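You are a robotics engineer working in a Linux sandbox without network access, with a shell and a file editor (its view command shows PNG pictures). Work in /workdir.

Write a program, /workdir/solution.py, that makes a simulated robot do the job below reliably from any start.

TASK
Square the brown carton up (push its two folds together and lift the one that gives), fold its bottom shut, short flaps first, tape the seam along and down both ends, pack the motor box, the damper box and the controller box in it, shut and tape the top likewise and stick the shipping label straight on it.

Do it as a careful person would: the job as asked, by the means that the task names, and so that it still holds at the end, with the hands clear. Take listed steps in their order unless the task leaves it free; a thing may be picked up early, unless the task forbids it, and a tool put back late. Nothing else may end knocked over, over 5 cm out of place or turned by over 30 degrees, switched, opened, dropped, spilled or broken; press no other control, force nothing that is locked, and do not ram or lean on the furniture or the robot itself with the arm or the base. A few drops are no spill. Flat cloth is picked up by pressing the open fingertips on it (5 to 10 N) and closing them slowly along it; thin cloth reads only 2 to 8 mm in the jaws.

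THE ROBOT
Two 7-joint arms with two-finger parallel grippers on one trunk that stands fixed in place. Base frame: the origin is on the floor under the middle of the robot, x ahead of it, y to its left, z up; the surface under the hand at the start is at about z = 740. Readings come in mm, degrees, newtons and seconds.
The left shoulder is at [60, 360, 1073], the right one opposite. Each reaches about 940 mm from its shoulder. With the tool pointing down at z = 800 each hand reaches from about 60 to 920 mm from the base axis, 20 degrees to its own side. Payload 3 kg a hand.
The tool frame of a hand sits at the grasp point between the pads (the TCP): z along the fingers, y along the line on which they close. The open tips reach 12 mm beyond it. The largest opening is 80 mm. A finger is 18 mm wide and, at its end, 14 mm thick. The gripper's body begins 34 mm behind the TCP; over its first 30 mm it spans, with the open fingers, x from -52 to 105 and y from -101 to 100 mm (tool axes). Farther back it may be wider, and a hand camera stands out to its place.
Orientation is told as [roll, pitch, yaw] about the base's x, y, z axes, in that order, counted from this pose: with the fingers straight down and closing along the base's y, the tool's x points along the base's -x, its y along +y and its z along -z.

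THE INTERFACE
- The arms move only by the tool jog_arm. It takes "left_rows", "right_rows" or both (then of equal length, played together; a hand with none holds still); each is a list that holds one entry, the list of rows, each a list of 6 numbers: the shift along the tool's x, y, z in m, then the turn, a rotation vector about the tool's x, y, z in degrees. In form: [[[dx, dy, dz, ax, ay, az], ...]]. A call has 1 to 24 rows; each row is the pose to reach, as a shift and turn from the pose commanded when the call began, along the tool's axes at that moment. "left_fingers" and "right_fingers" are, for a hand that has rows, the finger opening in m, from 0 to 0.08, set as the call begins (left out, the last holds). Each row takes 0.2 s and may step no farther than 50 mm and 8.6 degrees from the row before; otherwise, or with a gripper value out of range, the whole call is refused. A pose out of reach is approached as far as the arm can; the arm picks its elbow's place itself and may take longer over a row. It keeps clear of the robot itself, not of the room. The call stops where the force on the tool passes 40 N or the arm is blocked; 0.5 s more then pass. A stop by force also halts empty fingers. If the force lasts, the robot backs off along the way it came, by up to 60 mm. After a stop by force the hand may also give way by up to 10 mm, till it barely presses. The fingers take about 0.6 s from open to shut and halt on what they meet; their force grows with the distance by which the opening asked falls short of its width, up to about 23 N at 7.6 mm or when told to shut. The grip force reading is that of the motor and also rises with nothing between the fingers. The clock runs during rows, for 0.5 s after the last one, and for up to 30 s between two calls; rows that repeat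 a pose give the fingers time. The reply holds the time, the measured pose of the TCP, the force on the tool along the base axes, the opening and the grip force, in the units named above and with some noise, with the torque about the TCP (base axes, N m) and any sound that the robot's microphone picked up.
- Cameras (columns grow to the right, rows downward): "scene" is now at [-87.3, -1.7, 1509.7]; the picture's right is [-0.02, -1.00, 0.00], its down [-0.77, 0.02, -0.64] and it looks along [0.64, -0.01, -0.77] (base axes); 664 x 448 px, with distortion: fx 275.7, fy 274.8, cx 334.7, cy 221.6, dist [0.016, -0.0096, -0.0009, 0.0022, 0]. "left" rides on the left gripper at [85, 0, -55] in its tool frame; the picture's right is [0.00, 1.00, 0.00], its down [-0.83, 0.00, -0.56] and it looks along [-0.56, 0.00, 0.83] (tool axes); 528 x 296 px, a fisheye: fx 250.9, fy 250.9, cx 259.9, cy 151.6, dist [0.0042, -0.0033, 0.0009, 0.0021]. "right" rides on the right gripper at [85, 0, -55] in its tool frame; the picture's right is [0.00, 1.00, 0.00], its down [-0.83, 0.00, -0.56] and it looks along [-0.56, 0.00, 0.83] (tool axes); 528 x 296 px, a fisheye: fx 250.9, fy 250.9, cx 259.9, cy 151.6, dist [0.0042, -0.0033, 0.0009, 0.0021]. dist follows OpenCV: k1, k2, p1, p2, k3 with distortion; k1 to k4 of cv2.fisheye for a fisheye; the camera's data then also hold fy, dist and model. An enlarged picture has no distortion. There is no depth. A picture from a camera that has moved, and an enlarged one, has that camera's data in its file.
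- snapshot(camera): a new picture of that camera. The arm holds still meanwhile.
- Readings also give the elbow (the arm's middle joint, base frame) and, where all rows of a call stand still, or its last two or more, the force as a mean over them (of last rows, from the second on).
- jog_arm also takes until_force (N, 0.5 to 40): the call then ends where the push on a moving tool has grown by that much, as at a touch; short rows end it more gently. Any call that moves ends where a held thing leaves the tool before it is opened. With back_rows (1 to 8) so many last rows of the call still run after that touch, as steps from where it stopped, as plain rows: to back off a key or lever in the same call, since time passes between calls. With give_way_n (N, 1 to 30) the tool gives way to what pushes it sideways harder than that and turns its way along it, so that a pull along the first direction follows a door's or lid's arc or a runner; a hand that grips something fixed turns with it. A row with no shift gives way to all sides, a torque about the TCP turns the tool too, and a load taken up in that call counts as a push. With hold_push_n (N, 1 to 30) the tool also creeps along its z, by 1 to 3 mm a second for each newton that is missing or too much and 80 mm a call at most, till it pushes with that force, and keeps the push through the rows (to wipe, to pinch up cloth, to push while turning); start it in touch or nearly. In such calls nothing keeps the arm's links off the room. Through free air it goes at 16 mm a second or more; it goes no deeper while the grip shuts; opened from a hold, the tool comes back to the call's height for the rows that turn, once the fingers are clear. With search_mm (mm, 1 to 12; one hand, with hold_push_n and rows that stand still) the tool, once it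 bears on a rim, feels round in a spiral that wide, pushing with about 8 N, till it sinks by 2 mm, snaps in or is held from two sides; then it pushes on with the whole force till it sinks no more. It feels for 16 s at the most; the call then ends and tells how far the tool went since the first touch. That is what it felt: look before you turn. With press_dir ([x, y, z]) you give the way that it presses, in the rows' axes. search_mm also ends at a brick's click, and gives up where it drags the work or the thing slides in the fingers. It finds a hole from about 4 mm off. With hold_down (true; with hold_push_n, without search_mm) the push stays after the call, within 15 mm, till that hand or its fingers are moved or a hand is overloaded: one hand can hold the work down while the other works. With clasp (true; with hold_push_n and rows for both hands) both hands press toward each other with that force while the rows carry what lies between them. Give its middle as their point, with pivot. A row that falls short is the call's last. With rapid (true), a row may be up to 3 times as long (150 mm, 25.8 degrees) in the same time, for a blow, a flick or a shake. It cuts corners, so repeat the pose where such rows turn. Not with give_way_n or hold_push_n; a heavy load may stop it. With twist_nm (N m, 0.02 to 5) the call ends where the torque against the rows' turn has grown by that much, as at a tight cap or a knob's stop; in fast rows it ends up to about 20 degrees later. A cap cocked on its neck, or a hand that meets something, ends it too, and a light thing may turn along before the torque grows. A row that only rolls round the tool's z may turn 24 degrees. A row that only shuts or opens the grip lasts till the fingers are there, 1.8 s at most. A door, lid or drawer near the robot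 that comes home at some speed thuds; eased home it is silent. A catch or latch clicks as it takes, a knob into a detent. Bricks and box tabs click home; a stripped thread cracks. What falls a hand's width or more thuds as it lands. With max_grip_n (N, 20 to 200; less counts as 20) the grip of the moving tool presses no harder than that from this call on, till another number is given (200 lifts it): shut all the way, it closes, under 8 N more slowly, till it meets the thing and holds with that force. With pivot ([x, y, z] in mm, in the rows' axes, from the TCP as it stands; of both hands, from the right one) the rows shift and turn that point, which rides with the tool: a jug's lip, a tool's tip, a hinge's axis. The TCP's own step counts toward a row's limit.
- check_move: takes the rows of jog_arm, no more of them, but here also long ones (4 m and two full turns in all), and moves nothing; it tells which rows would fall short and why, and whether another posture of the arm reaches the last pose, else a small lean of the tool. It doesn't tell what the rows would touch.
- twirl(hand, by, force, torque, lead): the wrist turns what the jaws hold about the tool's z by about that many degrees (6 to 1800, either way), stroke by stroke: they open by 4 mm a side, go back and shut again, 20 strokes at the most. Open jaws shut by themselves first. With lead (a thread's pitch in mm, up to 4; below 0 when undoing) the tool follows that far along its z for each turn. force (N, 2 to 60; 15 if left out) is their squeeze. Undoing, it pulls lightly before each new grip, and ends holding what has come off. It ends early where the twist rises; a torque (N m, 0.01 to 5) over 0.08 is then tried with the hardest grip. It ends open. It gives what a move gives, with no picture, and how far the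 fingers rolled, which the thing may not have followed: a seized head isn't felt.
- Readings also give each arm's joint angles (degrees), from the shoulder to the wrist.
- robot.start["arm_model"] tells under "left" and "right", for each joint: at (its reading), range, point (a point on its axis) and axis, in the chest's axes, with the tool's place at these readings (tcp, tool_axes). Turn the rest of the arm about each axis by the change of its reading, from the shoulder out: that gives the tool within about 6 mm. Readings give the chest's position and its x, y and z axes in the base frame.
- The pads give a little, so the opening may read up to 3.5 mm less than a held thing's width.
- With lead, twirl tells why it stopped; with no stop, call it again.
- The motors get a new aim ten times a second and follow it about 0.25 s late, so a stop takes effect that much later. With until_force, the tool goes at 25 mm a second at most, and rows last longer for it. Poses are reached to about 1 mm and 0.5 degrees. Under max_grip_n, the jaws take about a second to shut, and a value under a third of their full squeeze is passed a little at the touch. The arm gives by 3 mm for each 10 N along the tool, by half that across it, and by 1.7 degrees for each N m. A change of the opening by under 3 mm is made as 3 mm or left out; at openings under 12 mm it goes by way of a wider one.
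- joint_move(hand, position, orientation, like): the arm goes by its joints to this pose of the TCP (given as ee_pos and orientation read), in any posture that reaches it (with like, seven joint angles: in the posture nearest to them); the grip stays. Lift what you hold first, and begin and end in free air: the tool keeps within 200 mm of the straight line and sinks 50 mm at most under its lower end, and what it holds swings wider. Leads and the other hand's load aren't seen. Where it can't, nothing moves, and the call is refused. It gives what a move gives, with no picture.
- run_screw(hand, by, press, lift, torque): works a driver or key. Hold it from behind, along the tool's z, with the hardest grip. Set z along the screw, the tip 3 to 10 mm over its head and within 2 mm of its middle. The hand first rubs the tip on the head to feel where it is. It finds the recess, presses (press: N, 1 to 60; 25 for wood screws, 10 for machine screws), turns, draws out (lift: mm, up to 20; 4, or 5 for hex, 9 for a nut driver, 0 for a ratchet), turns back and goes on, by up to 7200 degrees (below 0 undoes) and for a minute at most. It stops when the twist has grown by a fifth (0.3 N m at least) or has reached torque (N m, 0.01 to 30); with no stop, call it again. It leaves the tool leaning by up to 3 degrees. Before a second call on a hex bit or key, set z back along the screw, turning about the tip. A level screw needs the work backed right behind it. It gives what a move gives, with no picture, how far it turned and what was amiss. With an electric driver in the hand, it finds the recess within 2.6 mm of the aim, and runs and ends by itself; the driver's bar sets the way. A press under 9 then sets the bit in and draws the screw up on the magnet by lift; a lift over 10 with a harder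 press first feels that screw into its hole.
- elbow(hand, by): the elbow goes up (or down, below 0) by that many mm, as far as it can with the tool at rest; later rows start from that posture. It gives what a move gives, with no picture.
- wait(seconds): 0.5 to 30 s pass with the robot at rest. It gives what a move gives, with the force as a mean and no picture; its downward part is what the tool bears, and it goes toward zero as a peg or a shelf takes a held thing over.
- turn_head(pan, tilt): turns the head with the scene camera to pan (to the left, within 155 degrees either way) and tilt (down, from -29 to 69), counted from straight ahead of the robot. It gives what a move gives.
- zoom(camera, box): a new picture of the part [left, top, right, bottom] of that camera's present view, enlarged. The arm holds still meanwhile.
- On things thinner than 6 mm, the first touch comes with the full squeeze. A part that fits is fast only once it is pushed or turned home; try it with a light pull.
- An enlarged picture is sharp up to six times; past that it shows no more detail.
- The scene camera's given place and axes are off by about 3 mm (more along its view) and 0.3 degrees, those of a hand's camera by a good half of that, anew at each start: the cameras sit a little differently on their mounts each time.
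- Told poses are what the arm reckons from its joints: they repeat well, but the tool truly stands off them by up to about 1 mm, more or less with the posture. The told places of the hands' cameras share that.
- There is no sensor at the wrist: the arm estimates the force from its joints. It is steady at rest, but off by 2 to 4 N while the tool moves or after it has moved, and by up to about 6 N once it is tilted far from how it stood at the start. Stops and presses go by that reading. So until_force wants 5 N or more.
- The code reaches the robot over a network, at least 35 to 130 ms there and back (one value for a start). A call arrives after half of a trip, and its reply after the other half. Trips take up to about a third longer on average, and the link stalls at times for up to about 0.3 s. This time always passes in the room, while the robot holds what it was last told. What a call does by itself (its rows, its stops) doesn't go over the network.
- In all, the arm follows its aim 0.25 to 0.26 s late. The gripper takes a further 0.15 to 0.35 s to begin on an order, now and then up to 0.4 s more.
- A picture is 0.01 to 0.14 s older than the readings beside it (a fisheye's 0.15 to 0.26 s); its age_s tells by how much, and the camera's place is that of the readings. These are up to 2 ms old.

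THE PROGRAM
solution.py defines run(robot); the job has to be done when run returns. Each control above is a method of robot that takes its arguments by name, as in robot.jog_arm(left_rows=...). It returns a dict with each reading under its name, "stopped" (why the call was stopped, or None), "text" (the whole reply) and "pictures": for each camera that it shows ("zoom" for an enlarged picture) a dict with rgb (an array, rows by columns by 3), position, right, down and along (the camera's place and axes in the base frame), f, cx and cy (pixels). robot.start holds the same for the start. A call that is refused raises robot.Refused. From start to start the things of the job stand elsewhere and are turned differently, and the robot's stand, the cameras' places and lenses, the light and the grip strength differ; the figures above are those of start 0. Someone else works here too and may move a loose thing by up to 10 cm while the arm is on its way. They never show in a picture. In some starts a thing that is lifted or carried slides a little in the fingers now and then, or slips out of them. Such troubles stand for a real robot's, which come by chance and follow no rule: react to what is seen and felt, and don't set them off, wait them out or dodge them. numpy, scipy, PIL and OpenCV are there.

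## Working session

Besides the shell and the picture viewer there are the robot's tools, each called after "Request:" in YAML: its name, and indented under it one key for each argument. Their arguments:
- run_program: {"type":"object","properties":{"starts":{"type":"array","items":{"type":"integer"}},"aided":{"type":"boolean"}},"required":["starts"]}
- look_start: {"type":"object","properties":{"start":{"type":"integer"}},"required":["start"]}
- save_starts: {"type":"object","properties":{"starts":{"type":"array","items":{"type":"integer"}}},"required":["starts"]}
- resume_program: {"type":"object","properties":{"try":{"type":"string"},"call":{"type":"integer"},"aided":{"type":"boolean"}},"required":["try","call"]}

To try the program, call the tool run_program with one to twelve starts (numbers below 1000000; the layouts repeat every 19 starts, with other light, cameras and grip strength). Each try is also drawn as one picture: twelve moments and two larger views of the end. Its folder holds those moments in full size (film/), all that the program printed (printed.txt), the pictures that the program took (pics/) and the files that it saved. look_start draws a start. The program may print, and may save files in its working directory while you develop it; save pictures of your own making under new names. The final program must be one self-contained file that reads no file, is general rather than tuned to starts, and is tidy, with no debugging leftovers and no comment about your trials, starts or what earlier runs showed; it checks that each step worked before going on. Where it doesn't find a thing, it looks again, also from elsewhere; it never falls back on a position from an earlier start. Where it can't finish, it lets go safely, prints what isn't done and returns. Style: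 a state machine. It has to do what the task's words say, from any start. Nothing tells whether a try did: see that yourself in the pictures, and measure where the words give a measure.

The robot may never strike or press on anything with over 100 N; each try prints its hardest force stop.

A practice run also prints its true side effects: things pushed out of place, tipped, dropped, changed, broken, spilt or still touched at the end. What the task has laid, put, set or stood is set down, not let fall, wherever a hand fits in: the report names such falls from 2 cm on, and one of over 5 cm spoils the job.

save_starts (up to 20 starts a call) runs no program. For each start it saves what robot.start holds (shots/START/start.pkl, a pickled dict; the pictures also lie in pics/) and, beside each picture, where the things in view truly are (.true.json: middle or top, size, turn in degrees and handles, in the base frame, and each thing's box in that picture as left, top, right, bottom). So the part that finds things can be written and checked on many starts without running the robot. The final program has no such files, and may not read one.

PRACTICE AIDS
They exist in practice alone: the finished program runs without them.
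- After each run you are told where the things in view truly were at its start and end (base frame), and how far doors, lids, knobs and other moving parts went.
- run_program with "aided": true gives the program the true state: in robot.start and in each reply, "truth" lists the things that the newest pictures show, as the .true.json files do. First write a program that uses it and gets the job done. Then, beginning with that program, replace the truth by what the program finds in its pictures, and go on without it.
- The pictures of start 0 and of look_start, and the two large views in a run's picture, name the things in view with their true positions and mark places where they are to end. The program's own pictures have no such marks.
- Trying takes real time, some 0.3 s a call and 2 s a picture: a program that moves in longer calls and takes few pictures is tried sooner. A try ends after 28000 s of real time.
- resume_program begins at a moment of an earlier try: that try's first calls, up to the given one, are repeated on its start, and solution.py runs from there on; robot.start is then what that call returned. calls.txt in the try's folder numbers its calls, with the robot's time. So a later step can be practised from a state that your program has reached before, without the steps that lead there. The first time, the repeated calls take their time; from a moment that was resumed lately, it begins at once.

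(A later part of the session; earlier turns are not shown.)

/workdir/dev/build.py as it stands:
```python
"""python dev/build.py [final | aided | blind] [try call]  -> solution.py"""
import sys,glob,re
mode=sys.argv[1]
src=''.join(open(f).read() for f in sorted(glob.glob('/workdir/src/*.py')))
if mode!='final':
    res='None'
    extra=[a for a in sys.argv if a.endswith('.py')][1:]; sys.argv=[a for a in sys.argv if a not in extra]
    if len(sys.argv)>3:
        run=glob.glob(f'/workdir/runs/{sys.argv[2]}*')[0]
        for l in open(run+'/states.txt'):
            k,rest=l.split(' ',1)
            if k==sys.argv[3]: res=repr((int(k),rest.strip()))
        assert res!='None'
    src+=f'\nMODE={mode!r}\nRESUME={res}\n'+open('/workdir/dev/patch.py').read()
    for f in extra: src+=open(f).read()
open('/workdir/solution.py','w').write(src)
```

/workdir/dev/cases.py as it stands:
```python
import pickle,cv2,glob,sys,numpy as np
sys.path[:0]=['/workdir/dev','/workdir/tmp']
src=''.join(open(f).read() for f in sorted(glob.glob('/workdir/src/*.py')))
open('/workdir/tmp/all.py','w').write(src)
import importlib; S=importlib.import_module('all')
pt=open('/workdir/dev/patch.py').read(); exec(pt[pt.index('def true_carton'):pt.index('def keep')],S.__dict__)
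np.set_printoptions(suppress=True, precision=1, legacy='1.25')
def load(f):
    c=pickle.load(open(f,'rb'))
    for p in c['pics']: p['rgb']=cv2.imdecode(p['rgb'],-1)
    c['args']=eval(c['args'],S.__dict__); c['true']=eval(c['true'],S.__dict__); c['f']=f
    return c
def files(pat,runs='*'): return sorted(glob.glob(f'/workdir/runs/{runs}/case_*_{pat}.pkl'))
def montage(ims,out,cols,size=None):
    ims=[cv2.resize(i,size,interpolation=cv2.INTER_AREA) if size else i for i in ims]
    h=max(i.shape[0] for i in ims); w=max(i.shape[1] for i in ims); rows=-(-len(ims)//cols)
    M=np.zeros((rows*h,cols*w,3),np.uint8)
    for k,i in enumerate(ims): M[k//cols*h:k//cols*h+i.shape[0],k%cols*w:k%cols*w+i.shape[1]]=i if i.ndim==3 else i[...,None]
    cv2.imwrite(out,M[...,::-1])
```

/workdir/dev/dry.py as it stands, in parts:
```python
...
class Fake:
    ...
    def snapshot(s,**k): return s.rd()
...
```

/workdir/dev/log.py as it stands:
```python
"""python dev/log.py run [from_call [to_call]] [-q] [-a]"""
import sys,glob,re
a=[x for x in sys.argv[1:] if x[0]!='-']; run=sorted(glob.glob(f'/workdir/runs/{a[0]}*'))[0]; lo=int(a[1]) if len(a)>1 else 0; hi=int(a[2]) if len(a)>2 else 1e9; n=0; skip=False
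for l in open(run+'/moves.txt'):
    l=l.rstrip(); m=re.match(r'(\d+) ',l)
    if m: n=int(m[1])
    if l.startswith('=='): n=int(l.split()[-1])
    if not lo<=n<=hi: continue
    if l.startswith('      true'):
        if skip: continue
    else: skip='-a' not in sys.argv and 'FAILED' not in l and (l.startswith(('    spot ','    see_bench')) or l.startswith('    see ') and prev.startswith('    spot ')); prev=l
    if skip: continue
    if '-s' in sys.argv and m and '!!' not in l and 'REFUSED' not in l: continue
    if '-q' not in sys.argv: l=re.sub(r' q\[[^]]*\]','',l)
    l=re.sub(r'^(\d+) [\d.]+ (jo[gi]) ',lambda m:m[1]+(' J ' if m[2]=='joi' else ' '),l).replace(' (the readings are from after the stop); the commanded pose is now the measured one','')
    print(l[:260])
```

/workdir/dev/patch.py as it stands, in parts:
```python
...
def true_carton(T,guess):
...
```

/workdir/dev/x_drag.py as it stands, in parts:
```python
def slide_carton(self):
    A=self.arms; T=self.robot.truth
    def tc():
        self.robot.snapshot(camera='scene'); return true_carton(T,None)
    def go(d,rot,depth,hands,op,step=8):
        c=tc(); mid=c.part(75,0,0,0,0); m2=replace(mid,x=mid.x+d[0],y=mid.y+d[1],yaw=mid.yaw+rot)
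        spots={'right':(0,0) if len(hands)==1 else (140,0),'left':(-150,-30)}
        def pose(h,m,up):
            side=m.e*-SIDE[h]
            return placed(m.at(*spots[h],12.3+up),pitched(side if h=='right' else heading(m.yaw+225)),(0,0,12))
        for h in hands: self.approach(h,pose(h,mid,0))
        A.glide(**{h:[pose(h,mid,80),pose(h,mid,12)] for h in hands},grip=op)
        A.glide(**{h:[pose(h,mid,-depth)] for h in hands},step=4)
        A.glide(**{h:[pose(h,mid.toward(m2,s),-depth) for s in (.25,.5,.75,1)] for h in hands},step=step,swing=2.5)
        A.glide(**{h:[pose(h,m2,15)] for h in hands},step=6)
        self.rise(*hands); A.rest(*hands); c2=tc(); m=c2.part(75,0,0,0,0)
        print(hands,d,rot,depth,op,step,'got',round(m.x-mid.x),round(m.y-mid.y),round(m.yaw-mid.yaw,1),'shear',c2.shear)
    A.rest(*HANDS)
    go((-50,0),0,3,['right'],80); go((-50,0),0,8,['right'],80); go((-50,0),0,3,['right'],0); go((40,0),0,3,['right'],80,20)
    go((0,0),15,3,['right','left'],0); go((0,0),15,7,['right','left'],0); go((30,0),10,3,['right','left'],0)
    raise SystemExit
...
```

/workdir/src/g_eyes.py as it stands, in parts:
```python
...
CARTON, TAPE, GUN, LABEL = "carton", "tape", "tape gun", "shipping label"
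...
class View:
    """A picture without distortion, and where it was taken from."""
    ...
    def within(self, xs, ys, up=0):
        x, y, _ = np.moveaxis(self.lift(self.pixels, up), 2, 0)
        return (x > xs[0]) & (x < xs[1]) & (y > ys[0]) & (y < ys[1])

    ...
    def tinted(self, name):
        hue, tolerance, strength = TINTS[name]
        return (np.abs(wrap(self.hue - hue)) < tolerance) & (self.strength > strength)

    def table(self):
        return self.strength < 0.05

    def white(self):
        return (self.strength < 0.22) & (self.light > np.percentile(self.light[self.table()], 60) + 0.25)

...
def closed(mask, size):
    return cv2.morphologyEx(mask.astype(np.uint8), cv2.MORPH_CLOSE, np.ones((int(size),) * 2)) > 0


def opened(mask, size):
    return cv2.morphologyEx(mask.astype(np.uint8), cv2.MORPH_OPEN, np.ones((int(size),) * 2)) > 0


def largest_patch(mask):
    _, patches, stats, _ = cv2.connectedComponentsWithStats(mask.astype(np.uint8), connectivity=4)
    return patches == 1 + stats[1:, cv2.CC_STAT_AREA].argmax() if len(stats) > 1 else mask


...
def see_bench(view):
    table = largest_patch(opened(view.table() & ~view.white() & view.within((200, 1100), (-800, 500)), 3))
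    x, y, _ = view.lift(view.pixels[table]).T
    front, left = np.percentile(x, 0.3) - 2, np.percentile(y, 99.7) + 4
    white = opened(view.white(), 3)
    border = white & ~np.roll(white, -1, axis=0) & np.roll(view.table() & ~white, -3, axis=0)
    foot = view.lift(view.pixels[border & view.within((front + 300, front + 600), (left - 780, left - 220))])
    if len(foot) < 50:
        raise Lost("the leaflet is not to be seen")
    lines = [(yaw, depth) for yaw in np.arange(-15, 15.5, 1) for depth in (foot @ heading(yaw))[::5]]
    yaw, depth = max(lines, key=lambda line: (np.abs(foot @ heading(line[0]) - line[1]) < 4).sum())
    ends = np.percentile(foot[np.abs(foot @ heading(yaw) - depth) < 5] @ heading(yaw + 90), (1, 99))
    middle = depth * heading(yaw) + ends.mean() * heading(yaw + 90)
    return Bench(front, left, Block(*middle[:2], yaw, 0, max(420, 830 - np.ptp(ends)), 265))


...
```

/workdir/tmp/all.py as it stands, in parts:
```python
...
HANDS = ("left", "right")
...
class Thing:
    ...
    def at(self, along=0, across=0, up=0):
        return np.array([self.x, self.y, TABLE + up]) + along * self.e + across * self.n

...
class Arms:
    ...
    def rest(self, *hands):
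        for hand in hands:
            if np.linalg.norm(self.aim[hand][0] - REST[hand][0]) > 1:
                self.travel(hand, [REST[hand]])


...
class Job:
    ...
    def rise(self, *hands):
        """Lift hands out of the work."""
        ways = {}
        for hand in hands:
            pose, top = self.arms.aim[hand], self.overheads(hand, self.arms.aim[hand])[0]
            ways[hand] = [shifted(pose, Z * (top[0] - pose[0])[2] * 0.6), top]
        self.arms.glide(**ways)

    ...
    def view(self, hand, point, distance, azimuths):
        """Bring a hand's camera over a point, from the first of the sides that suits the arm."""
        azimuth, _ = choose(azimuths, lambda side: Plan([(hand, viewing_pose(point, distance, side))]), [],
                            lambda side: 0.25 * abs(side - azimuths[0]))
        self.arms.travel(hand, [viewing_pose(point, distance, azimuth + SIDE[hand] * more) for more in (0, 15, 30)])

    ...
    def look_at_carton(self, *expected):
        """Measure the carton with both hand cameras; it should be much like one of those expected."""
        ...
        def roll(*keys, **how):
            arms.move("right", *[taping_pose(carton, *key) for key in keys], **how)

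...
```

View /workdir/tmp/m.png

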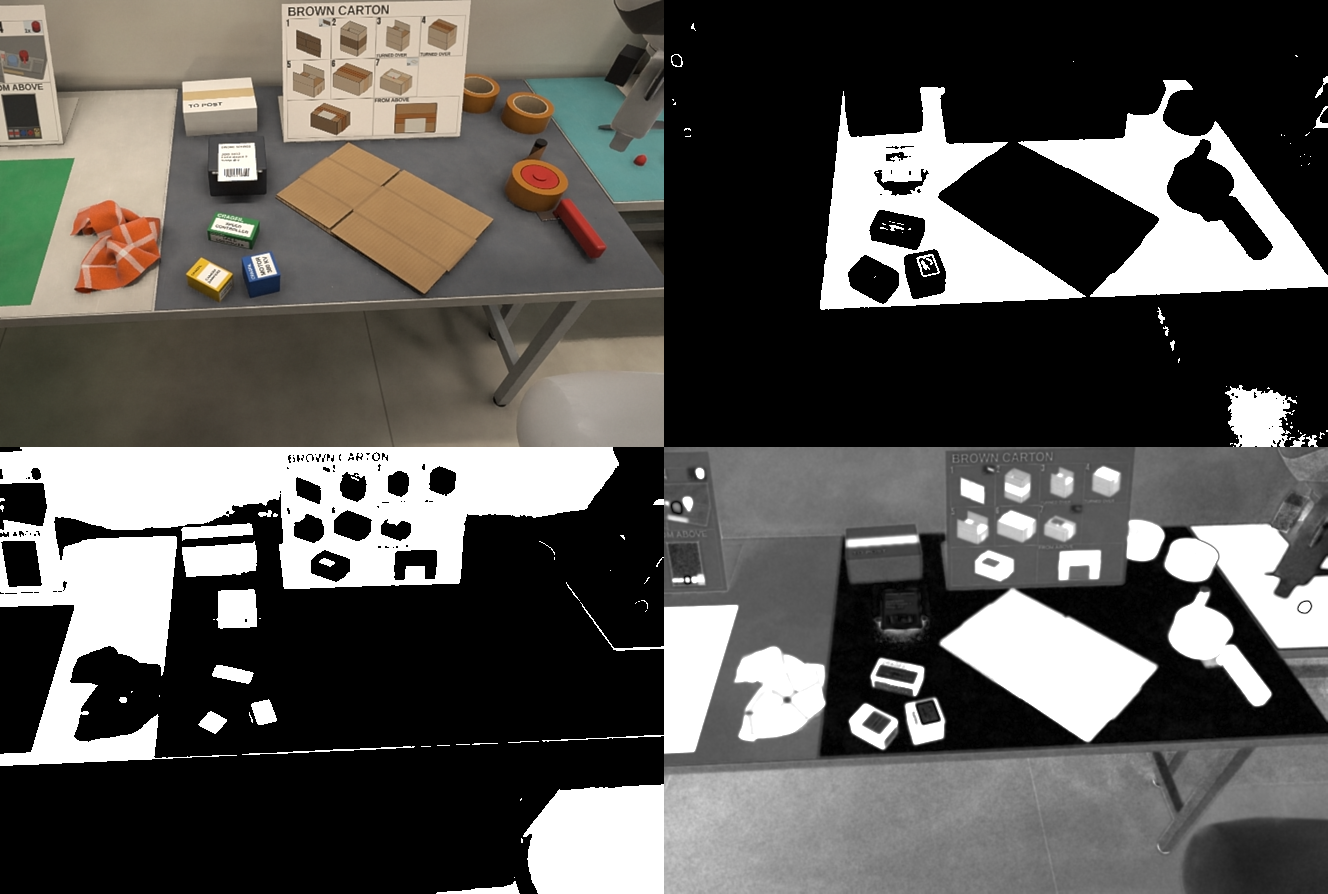

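```bash
cd /workdir; sed -i 's/np.roll(view.table() & ~white, -3, axis=0)/np.roll(view.table() \& ~white, -6, axis=0)/' src/g_eyes.py; cat > tmp/t2.py <<'E'
import sys; sys.path.insert(0,'/workdir/dev')
from cases import *
L=eval(open('/workdir/tmp/layouts.txt').read(),S.__dict__)
for f in files('see_bench','06[123]*')+files('see_bench','07[67]*'):
    c=load(f); n=int(f.split('start')[1].split('/')[0])%19
    b=S.see_bench(S.View(c['pics'][0])); t=L[n]['bench']
    print(n,[round(v) for v in(b.front-t.front,b.left-t.left,b.leaflet.x-t.leaflet.x,b.leaflet.y-t.leaflet.y,b.leaflet.yaw-t.leaflet.yaw,b.leaflet.width)],end='; ')
E
python tmp/t2.py; python dev/build.py aided dev/x_drag.py
```

```text
5 [0, 0, -1, 0, 0, 437]; 0 [0, 0, 0, 0, 0, 420]; 1 [0, 0, 1, 0, 0, 420]; 2 [0, 0, 0, 0, 0, 420]; 3 [0, 0, 0, 0, 0, 420]; 4 [0, 0, 0, 0, 0, 420]; 6 [0, 0, 0, 0, 0, 423]; 7 [0, 0, 0, 0, 0, 420]; 8 [0, 0, 0, 0, 0, 420]; 9 [0, 0, 0, 0, 0, 420]; 10 [0, 0, 0, 16, 0, 527]; 11 [0, 0, 0, 0, 0, 420]; 12 [0, 0, 0, 0, 0, 420]; 13 [0, 0, 0, 0, 0, 420]; 14 [0, 0, 0, 0, 0, 420]; 15 [0, 0, 6, -30, 0, 505]; 16 [0, 0, 0, 0, 0, 434]; 17 [0, 0, 0, 0, 0, 420]; 18 [0, 0, 0, 0, 0, 420]; 0 [-7, -2, -9, 1, 0, 420]; 1 [-11, 9, -8, 7, 1, 420]; 3 [-5, 10, -8, 15, 0, 420]; 6 [3, -2, 9, -7, 1, 420]; 8 [2, 2, 2, 5, 0, 420]; 12 [7, 3, 18, -5, -1, 420]; Traceback (most recent call last):
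  File "/workdir/tmp/t2.py", line 6, in <module>
    b=S.see_bench(S.View(c['pics'][0])); t=L[n]['bench']
  File "/workdir/tmp/all.py", line 923, in see_bench
    raise Lost("the leaflet is not to be seen")
all.Lost: the leaflet is not to be seen
```

Request:
run_program:
  starts: [13]
  aided: true

```text
start 13: the program ran to its end; ended at 6 s after 5 calls; force stops 0; side effects: none; picture: runs/078_start13/film.png
truly, at the start (base frame, mm): motor box middle [486.0, -31.0, 765.0], turned 13.0 degrees; brown carton inside top [682.0, -204.0, 818.0], turned -137.0 degrees; damper box middle [485.0, 60.0, 757.0], turned -35.0 degrees; controller box middle [604.0, 16.0, 755.0], turned -109.0 degrees; shipping label middle [740.0, 5.0, 815.0], turned -90.0 degrees; brown carton back bottom flap middle [542.0, -273.0, 751.0], turned to 0.0 degrees (shut 90.0, open 0.0); brown carton right bottom flap middle [519.0, -300.0, 744.0], turned to -0.0 degrees (shut 90.0, open 0.0); brown carton back wall middle [602.0, -339.0, 751.0], turned to 178.0 degrees (shut 90.0, open 0.0); brown carton front bottom flap middle [652.0, -172.0, 742.0], turned to 0.0 degrees (shut 90.0, open 0.0); brown carton back top flap middle [662.0, -404.0, 751.0], turned to 0.0 degrees (shut 90.0, open 0.0); brown carton left bottom flap middle [681.0, -151.0, 748.0], turned to 0.0 degrees (shut 90.0, open 0.0); landing cloth middle [595.0, 239.0, 760.0], its own corners [[621.0, 339.0, 741.0], [656.0, 260.0, 756.0], [626.0, 188.0, 782.0], [478.0, 276.0, 741.0]], 23% lying open; brown carton left wall middle [738.0, -214.0, 748.0], turned to 2.0 degrees (shut 90.0, open 0.0); brown carton left top flap middle [796.0, -276.0, 748.0], turned to 0.0 degrees (shut 90.0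, open 0.0)
truly, at the end (base frame, mm): motor box middle [486.0, -31.0, 765.0], turned 13.0 degrees; brown carton inside top [682.0, -204.0, 818.0], turned -137.0 degrees; damper box middle [485.0, 60.0, 757.0], turned -35.0 degrees; controller box middle [604.0, 16.0, 755.0], turned -109.0 degrees; shipping label middle [740.0, 5.0, 815.0], turned -90.0 degrees; lens filter tin middle [545.0, 575.0, 761.0], turned -90.0 degrees; spare battery middle [545.0, 670.0, 762.0], turned -90.0 degrees; spare motor middle [545.0, 480.0, 763.0], turned -90.0 degrees; brown carton right bottom flap middle [519.0, -300.0, 744.0], turned to -0.0 degrees (shut 90.0, open 0.0); brown carton back wall middle [602.0, -339.0, 751.0], turned to 178.0 degrees (shut 90.0, open 0.0); spare battery middle [650.0, 623.0, 762.0], turned -90.0 degrees; red tape gun middle [649.0, -628.0, 769.0], turned 5.0 degrees; brown carton back top flap middle [662.0, -404.0, 751.0], turned to 0.0 degrees (shut 90.0, open 0.0); brown carton back bottom flap middle [542.0, -273.0, 751.0], turned to 0.0 degrees (shut 90.0, open 0.0); wind meter middle [650.0, 528.0, 760.0], turned -90.0 degrees
truly, parts that move: brown carton back bottom flap turns from 90 (shut) to 0 (open) degrees: 0 at the start, 0 to 0 on the way, 0 at the end; brown carton right bottom flap turns from 90 (shut) to 0 (open) degrees: -0 at the start, -0 to -0 on the way, -0 at the end; brown carton back wall turns from 90 (shut) to 0 (open) degrees: 178 at the start, 178 to 178 on the way, 178 at the end; brown carton front bottom flap turns from 90 (shut) to 0 (open) degrees: 0 at the start, 0 to 0 on the way, 0 at the end; brown carton back top flap turns from 90 (shut) to 0 (open) degrees: 0 at the start, 0 to 0 on the way,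 0 at the end; brown carton left bottom flap turns from 90 (shut) to 0 (open) degrees: 0 at the start, 0 to 0 on the way, 0 at the end; brown carton left wall turns from 90 (shut) to 0 (open) degrees: 2 at the start, 2 to 2 on the way, 2 at the end; brown carton left top flap turns from 90 (shut) to 0 (open) degrees: 0 at the start, 0 to 0 on the way, 0 at the end
survey: the leaflet is not to be seen
look_round: the leaflet is not to be seen
survey: the leaflet is not to be seen
too much trouble 5
calls 5 real 4
```

```bash
cd /workdir; python - <<'E'
p='src/g_eyes.py'; s=open(p).read()
s=s.replace("""    table = largest_patch(opened(view.table() & ~view.white() & view.within((200, 1100), (-800, 500)), 3))
""","""    table = opened(view.table() & ~view.white() & view.within((200, 1100), (-800, 500)), 3)
    table &= largest_patch(closed(table | opened(view.tinted(CARTON), 9), 7))
""").replace("np.roll(view.table() & ~white, -6, axis=0)","np.roll(view.table() & ~white, -4, axis=0)")
open(p,'w').write(s)
E
python tmp/t2.py && python dev/build.py aided dev/x_drag.py
```

```text
5 [0, 0, 0, 0, 0, 437]; 0 [0, 0, 0, 0, 0, 420]; 1 [0, 0, 1, 0, 0, 420]; 2 [0, 0, 0, 0, 0, 420]; 3 [0, 0, 0, 0, 0, 420]; 4 [0, 0, 0, 0, 0, 420]; 6 [0, 0, 0, 0, 0, 423]; 7 [0, 0, 0, 0, 0, 420]; 8 [0, 0, 0, 0, 0, 420]; 9 [0, 0, 0, 0, 0, 420]; 10 [0, 0, 0, 6, 0, 508]; 11 [0, 0, 0, 0, 0, 420]; 12 [0, 0, 0, 0, 0, 420]; 13 [0, -1, 0, 0, 0, 420]; 14 [0, 0, 0, 0, 0, 420]; 15 [0, 0, 0, -1, 0, 448]; 16 [0, 0, 0, 0, 0, 434]; 17 [0, 0, 0, 0, 0, 420]; 18 [0, 0, 0, 0, 0, 420]; 0 [-7, -2, -9, 1, 0, 420]; 1 [-11, 9, -9, 7, 1, 420]; 3 [-5, 10, -8, 15, 0, 420]; 6 [3, -2, 9, -7, 1, 420]; 8 [2, 2, 2, 5, 0, 420]; 12 [7, 3, 18, -5, -1, 420]; 13 [-8, 9, -15, 15, 0, 420]; 13 [-8, 9, -15, 15, 0, 420]; 13 [-8, 9, -15, 15, 0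, 420]; 
```

Request:
run_program:
  starts: [13]
  aided: true

```text
start 13: the program crashed; ended at 15 s after 7 calls; force stops 0; side effects: none; picture: runs/079_start13/film.png
truly, at the start (base frame, mm): motor box middle [486.0, -31.0, 765.0], turned 13.0 degrees; brown carton inside top [682.0, -204.0, 818.0], turned -137.0 degrees; damper box middle [485.0, 60.0, 757.0], turned -35.0 degrees; controller box middle [604.0, 16.0, 755.0], turned -109.0 degrees; shipping label middle [740.0, 5.0, 815.0], turned -90.0 degrees; brown carton back bottom flap middle [542.0, -273.0, 751.0], turned to 0.0 degrees (shut 90.0, open 0.0); brown carton right bottom flap middle [519.0, -300.0, 744.0], turned to -0.0 degrees (shut 90.0, open 0.0); brown carton back wall middle [602.0, -339.0, 751.0], turned to 178.0 degrees (shut 90.0, open 0.0); brown carton front bottom flap middle [652.0, -172.0, 742.0], turned to 0.0 degrees (shut 90.0, open 0.0); brown carton back top flap middle [662.0, -404.0, 751.0], turned to 0.0 degrees (shut 90.0, open 0.0); brown carton left bottom flap middle [681.0, -151.0, 748.0], turned to 0.0 degrees (shut 90.0, open 0.0); landing cloth middle [595.0, 239.0, 760.0], its own corners [[621.0, 339.0, 741.0], [656.0, 260.0, 756.0], [626.0, 188.0, 782.0], [478.0, 276.0, 741.0]], 23% lying open; brown carton left wall middle [738.0, -214.0, 748.0], turned to 2.0 degrees (shut 90.0, open 0.0); brown carton left top flap middle [796.0, -276.0, 748.0], turned to 0.0 degrees (shut 90.0, open 0.0)
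truly, at the end (base frame, mm): motor box middle [486.0, -31.0, 765.0], turned 13.0 degrees; brown carton inside top [682.0, -204.0, 818.0], turned -137.0 degrees; damper box middle [485.0, 60.0, 757.0], turned -35.0 degrees; controller box middle [604.0, 16.0, 755.0], turned -109.0 degrees; shipping label middle [740.0, 5.0, 815.0], turned -90.0 degrees; lens filter tin middle [545.0, 575.0, 761.0], turned -90.0 degrees; spare battery middle [545.0, 670.0, 762.0], turned -90.0 degrees; spare motor middle [545.0, 480.0, 763.0], turned -90.0 degrees; brown carton right bottom flap middle [519.0, -300.0, 744.0], turned to -0.0 degrees (shut 90.0, open 0.0); brown carton back wall middle [602.0, -339.0, 751.0], turned to 178.0 degrees (shut 90.0, open 0.0); spare battery middle [650.0, 623.0, 762.0], turned -90.0 degrees; red tape gun middle [649.0, -628.0, 769.0], turned 5.0 degrees; brown carton back top flap middle [662.0, -404.0, 751.0], turned to 0.0 degrees (shut 90.0, open 0.0); brown carton back bottom flap middle [542.0, -273.0, 751.0], turned to 0.0 degrees (shut 90.0, open 0.0); wind meter middle [650.0, 528.0, 760.0], turned -90.0 degrees
truly, parts that move: brown carton back bottom flap turns from 90 (shut) to 0 (open) degrees: 0 at the start, 0 to 0 on the way, 0 at the end; brown carton right bottom flap turns from 90 (shut) to 0 (open) degrees: -0 at the start, -0 to -0 on the way, -0 at the end; brown carton back wall turns from 90 (shut) to 0 (open) degrees: 178 at the start, 178 to 178 on the way, 178 at the end; brown carton front bottom flap turns from 90 (shut) to 0 (open) degrees: 0 at the start, 0 to 0 on the way, 0 at the end; brown carton back top flap turns from 90 (shut) to 0 (open) degrees: 0 at the start, 0 to 0 on the way, 0 at the end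; brown carton left bottom flap turns from 90 (shut) to 0 (open) degrees: 0 at the start, 0 to 0 on the way, 0 at the end; brown carton left wall turns from 90 (shut) to 0 (open) degrees: 2 at the start, 2 to 2 on the way, 2 at the end; brown carton left top flap turns from 90 (shut) to 0 (open) degrees: 0 at the start, 0 to 0 on the way, 0 at the end
Traceback (most recent call last):
  File "solution.py", line 1730, in run
    try: job.run(state)
         ~~~~~~~^^^^^^^
  File "solution.py", line 1048, in run
    state = state()
  File "solution.py", line 1718, in w
    return f()
  File "solution.py", line 1755, in slide_carton
    go((-50,0),0,3,['right'],80); go((-50,0),0,8,['right'],80); go((-50,0),0,3,['right'],0); go((40,0),0,3,['right'],80,20)
    ~~^^^^^^^^^^^^^^^^^^^^^^^^^^
  File "solution.py", line 1742, in go
    c=tc(); mid=c.part(75,0,0,0,0); m2=replace(mid,x=mid.x+d[0],y=mid.y+d[1],yaw=mid.yaw+rot)
  File "solution.py", line 1740, in tc
    self.robot.snapshot(camera='scene'); return true_carton(T,None)
                                                ~~~~~~~~~~~^^^^^^^^
  File "solution.py", line 1654, in true_carton
    c=T['brown carton']; w=T['brown carton back wall']; now=lambda k,d: T[k]['now'] if k in T and T[k]['n']>=c['n']-2 else d
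      ~^^^^^^^^^^^^^^^^
KeyError: 'brown carton'
```

```bash
cd /workdir; python - <<'E'
p='dev/x_drag.py'; s=open(p).read()
s=s.replace("        self.robot.snapshot(camera='scene'); return true_carton(T,None)","        c=self.look_at_carton(); A.rest(*HANDS); return c")
s=s.replace("c=tc(); mid=","c=self.carton; mid=").replace("self.rise(*hands); A.rest(*hands); c2=tc()","self.rise(*hands); self.carton=replace(c,x=m2.at(-75)[0],y=m2.at(-75)[1],yaw=m2.yaw); c2=tc()").replace("    A.rest(*HANDS)\n    go","    tc()\n    go")
open(p,'w').write(s)
E
python dev/build.py blind dev/x_drag.py
```

```text
(no output)
```

Request:
run_program:
  starts: [13]
  aided: true

```text
start 13: the program ran to its end; ended at 189 s after 99 calls; force stops 0; side effects: none; picture: runs/080_start13/film.png
truly, at the start (base frame, mm): motor box middle [486.0, -31.0, 765.0], turned 13.0 degrees; brown carton inside top [682.0, -204.0, 818.0], turned -137.0 degrees; damper box middle [485.0, 60.0, 757.0], turned -35.0 degrees; controller box middle [604.0, 16.0, 755.0], turned -109.0 degrees; shipping label middle [740.0, 5.0, 815.0], turned -90.0 degrees; brown carton back bottom flap middle [542.0, -273.0, 751.0], turned to 0.0 degrees (shut 90.0, open 0.0); brown carton right bottom flap middle [519.0, -300.0, 744.0], turned to -0.0 degrees (shut 90.0, open 0.0); brown carton back wall middle [602.0, -339.0, 751.0], turned to 178.0 degrees (shut 90.0, open 0.0); brown carton front bottom flap middle [652.0, -172.0, 742.0], turned to 0.0 degrees (shut 90.0, open 0.0); brown carton back top flap middle [662.0, -404.0, 751.0], turned to 0.0 degrees (shut 90.0, open 0.0); brown carton left bottom flap middle [681.0, -151.0, 748.0], turned to 0.0 degrees (shut 90.0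, open 0.0); landing cloth middle [595.0, 239.0, 760.0], its own corners [[621.0, 339.0, 741.0], [656.0, 260.0, 756.0], [626.0, 188.0, 782.0], [478.0, 276.0, 741.0]], 23% lying open; brown carton left wall middle [738.0, -214.0, 748.0], turned to 2.0 degrees (shut 90.0, open 0.0); brown carton left top flap middle [796.0, -276.0, 748.0], turned to 0.0 degrees (shut 90.0, open 0.0)
truly, at the end (base frame, mm): motor box middle [486.0, -31.0, 765.0], turned 13.0 degrees; brown carton inside top [557.0, -208.0, 818.0], turned -92.0 degrees; damper box middle [485.0, 60.0, 757.0], turned -35.0 degrees; controller box middle [604.0, 16.0, 755.0], turned -109.0 degrees; shipping label middle [740.0, 5.0, 815.0], turned -90.0 degrees; lens filter tin middle [545.0, 575.0, 761.0], turned -90.0 degrees; spare battery middle [545.0, 670.0, 762.0], turned -90.0 degrees; brown carton right bottom flap middle [510.0, -392.0, 744.0], turned to 0.0 degrees (shut 90.0, open 0.0); brown carton back bottom flap middle [508.0, -357.0, 751.0], turned to 0.2 degrees (shut 90.0, open 0.0); spare motor middle [545.0, 480.0, 763.0], turned -90.0 degrees; brown carton right wall middle [595.0, -395.0, 744.0], turned to 2.0 degrees (shut 90.0, open 0.0); brown carton back wall middle [596.0, -359.0, 751.0], turned to 178.0 degrees (shut 90.0, open 0.0); spare battery middle [650.0, 623.0, 762.0], turned -90.0 degrees; red tape gun middle [649.0, -628.0, 769.0], turned 5.0 degrees; wind meter middle [650.0, 528.0, 760.0], turned -90.0 degrees
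truly, parts that move: brown carton back bottom flap turns from 90 (shut) to 0 (open) degrees: 0 at the start, 0 to 0.2 on the way, 0.2 at the end; brown carton right bottom flap turns from 90 (shut) to 0 (open) degrees: -0 at the start, -0 to -0 on the way, 0 at the end; brown carton back wall turns from 90 (shut) to 0 (open) degrees: 178 at the start, 178 to 178 on the way, 178 at the end; brown carton front bottom flap turns from 90 (shut) to 0 (open) degrees: 0 at the start, 0 to 0.1 on the way, 0.1 at the end; brown carton back top flap turns from 90 (shut) to 0 (open) degrees: 0 at the start, 0 to 0.1 on the way, 0.1 at the end; brown carton left bottom flap turns from 90 (shut) to 0 (open) degrees: 0 at the start, 0 to 0 on the way, 0 at the end; brown carton left wall turns from 90 (shut) to 0 (open) degrees: 2 at the start, 2 to 2 on the way, 2 at the end; brown carton left top flap turns from 90 (shut) to 0 (open) degrees: 0 at the start, 0 to 0 on the way, 0 at the end
['right'] (-50, 0) 0 3 80 8 got -31 1 2.2 shear 2
['right'] (-50, 0) 0 8 80 8 got -44 0 0.8 shear 2
['right'] (-50, 0) 0 3 0 8 got -45 1 2.2 shear 2
['right'] (40, 0) 0 3 80 20 got 34 1 0.4 shear 2
['right', 'left'] (0, 0) 15 3 0 8 got -1 0 14.8 shear 2
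['right', 'left'] (0, 0) 15 7 0 8 got 0 1 14.6 shear 2
['right', 'left'] (30, 0) 10 3 0 8 got 28 0 10.2 shear 2
calls 99 real 105
```

```bash
cd /workdir; cat runs/080*/printed.txt; python dev/log.py 080 | grep "slide_carton" | grep -v " J \|rise" | cut -c1-150 | head -40
```

```text
['right'] (-50, 0) 0 3 80 8 got -31 1 2.2 shear 2
['right'] (-50, 0) 0 8 80 8 got -44 0 0.8 shear 2
['right'] (-50, 0) 0 3 0 8 got -45 1 2.2 shear 2
['right'] (40, 0) 0 3 80 20 got 34 1 0.4 shear 2
['right', 'left'] (0, 0) 15 3 0 8 got -1 0 14.8 shear 2
['right', 'left'] (0, 0) 15 7 0 8 got 0 1 14.6 shear 2
['right', 'left'] (30, 0) 10 3 0 8 got 28 0 10.2 shear 2
calls 99 real 105
== slide_carton 6
14 slide_carton:1755 | r [658,-289,777] F[-1,-1,1] w80
15 slide_carton:1755 | r [658,-288,764] F[-2,-2,8] w80
16 slide_carton:1755 | r [610,-289,765] F[4,0,6] w80
17 slide_carton:1755 | r [608,-289,779] F[1,-1,3] w80
26 slide_carton:1755 | r [627,-288,776] F[0,-1,2] w80
27 slide_carton:1755 | r [628,-288,764] F[-8,-3,21] w80
28 slide_carton:1755 | r [582,-287,764] F[12,1,17] w79
29 slide_carton:1755 | r [578,-288,779] F[1,0,1] w80
38 slide_carton:1755 | r [583,-287,776] F[0,1,1] w0
39 slide_carton:1755 | r [583,-288,765] F[-2,-5,10] w0
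40 slide_carton:1755 | r [536,-287,765] F[6,2,7] w0
41 slide_carton:1755 | r [533,-288,779] F[-2,-2,2] w0
50 slide_carton:1755 | r [538,-286,776] F[0,-2,2] w80
51 slide_carton:1755 | r [538,-286,764] F[-4,1,11] w80
52 slide_carton:1755 | r [578,-287,764] F[-9,-1,10] w79
53 slide_carton:1755 | r [579,-286,779] F[-1,-1,1] w80
63 slide_carton:1756 | l [649,-153,776] F[-3,-1,0] w0 | r [478,-390,777] F[1,-2,2] w0
64 slide_carton:1756 | l [650,-153,763] F[-3,0,5] w0 | r [479,-390,763] F[-2,-2,10] w0
65 slide_carton:1756 | l [613,-137,763] F[-1,0,3] w0 | r [509,-410,764] F[-1,1,5] w0
66 slide_carton:1756 | l [613,-138,779] F[-1,-1,-1] w0 | r [508,-411,780] F[-2,-2,0] w0
76 slide_carton:1756 | l [613,-138,777] F[-1,0,1] w0 | r [507,-410,777] F[-1,0,3] w0
77 slide_carton:1756 | l [612,-138,762] F[-5,2,8] w0 | r [507,-410,764] F[-5,-1,16] w0
78 slide_carton:1756 | l [574,-132,763] F[-1,1,9] w0 | r [540,-422,763] F[-10,2,16] w0
79 slide_carton:1756 | l [573,-132,780] F[-1,0,0] w0 | r [542,-423,779] F[0,-1,1] w0
89 slide_carton:1756 | l [573,-131,777] F[-1,0,0] w0 | r [540,-421,776] F[-1,-2,2] w0
90 slide_carton:1756 | l [573,-131,763] F[-2,1,4] w0 | r [541,-422,764] F[0,-2,8] w0
91 slide_carton:1756 | l [576,-134,762] F[-2,2,3] w0 | r [594,-425,764] F[-4,-3,7] w0
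92 slide_carton:1756 | l [577,-133,779] F[-1,0,1] w0 | r [595,-424,779] F[0,-1,0] w0
```

```bash
cd /workdir; python dev/log.py 076_start46 36 60 | cut -c1-200; for r in 064 060 058; do echo "## $r"; python dev/log.py ${r}_start5 | grep -A22 "== square" | cut -c1-170 | head -24; done
```

```text
== square 36
37 J square:1318 approach:1081 | l [680,-93,1012] F[-1,2,0] w80
38 J square:1319 approach:1081 | r [650,-460,1022] F[-1,0,0] w80
39 square:1320 | l [680,-94,774] F[0,1,0] w80 | r [650,-460,788] F[0,-1,0] w80
40 square:1322 | l [679,-103,754] F[0,2,1] w80
41 square:1324 break_folds:1354 | r [652,-434,769] F[0,-20,2] w80
42 square:1324 break_folds:1355 | r [653,-421,835] F[1,-8,0] w80
43 square:1329 | l [681,-96,756] F[0,8,-1] w80 | r [661,-336,904] F[-6,-11,18] w80
44 square:1330 | r [661,-336,905] F[-1,-8,8] w80
45 square:1331 | l [695,89,1016] F[1,1,0] w80
46 square:1333 | r [670,-216,849] F[0,-2,2] w80
47 square:1335 | r [671,-207,857] F[1,-1,-1] w80
48 93.9 wai square:1336
49 square:1337 | r [660,-331,923] F[1,0,1] w80
50 square:1339 rise:1097 | r [660,-331,1023] F[1,1,0] w80
51 J square:1340 view:1137 | r [643,-375,1145] F[1,-2,0] w80
52 J square:1340 view:1137 | l [643,-84,1145] F[0,1,0] w80
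    see_carton  FAILED the carton is not to be seen 0.5s
      true C(674.0 -163.0 -95.0 lying 25.0 0 0 0 0)
55 J let_go:1115 | l [390,600,1120] F[-1,1,1] w80
56 J let_go:1115 | r [430,-500,1120] F[2,-1,0] w80
    spot_carton  C(619.6 -211.6 -148.8 lying 85 0 0 0 0) 0.3s
      true C(674.0 -163.0 -95.0 lying 25.0 0 0 0 0)
== square 60
    spot_carton  C(660.5 -220.8 -174.8 lying 85 0 0 0 0) 0.2s
      true C(674.0 -163.0 -95.0 lying 25.0 0 0 0 0)
## 064
== square 75
76 J square:1254 approach:1019 | l [497,-74,1012] F[0,0,0] w80
77 J square:1255 approach:1019 | r [529,-440,1021] F[0,1,1] w80
78 run:988 square:1256 | l [497,-74,774] F[0,-1,1] w80 | r [529,-440,784] F[0,-1,2] w80
79 run:988 square:1258 | l [499,-76,752] F[-4,19,4] w80 | r [527,-415,765] F[2,-21,0] w80
80 run:988 square:1260 | r [527,-409,834] F[3,-23,3] w80
81 run:988 square:1261 | l [499,-68,754] F[-1,0,0] w80 | r [526,-390,873] F[0,1,0] w80 !! stopped in row 9 (right hand): the force on the tool passed its limit at 48 N
82 run:991 let_go:1053 | l [499,-68,754] F[-1,0,0] w80
83 let_go:1053 rise:1035 | l [500,-66,1013] F[0,-1,0] w80
84 run:991 let_go:1053 | r [526,-391,873] F[0,0,0] w80
85 let_go:1053 rise:1035 | r [526,-393,1019] F[0,0,0] w80
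86 J run:991 let_go:1053 | l [430,500,1120] F[2,-2,0] w80
87 J run:991 let_go:1053 | r [429,-500,1120] F[1,0,0] w80
    spot_carton  C(506.4 -185.2 -85.0 lying 2.0 0 0 0 0) 0.3s
      true C(509.0 -189.0 -85.0 lying 2.0 0 0 0 0)
== square 91
92 J square:1254 approach:1019 | l [495,-55,1012] F[0,-1,0] w80
93 J square:1255 approach:1019 | r [527,-422,1022] F[0,0,1] w80
94 run:988 square:1256 | l [495,-56,774] F[-1,-1,-1] w80 | r [527,-421,784] F[0,0,0] w80
95 run:988 square:1258 | l [496,-58,753] F[-2,18,6] w80 | r [525,-397,765] F[2,-25,0] w80
96 run:988 square:1260 | r [526,-390,833] F[2,-23,2] w80
97 run:988 square:1261 | l [496,-50,754] F[0,-1,1] w80 | r [525,-371,870] F[1,0,1] w80 !! stopped in row 9 (right hand): the force on the tool passed its limit at 45 N
98 run:991 let_go:1053 | l [497,-49,754] F[0,-1,0] w80
99 let_go:1053 rise:1035 | l [496,-47,1013] F[-1,-1,-1] w80
## 060
## 058Traceback (most recent call last):
  File "/workdir/dev/log.py", line 4, in <module>
    for l in open(run+'/moves.txt'):
             ~~~~^^^^^^^^^^^^^^^^^^
FileNotFoundError: [Errno 2] No such file or directory: '/workdir/runs/060_start5/moves.txt'
Traceback (most recent call last):
  File "/workdir/dev/log.py", line 4, in <module>
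    for l in open(run+'/moves.txt'):
             ~~~~^^^^^^^^^^^^^^^^^^
FileNotFoundError: [Errno 2] No such file or directory: '/workdir/runs/058_start5/moves.txt'
```

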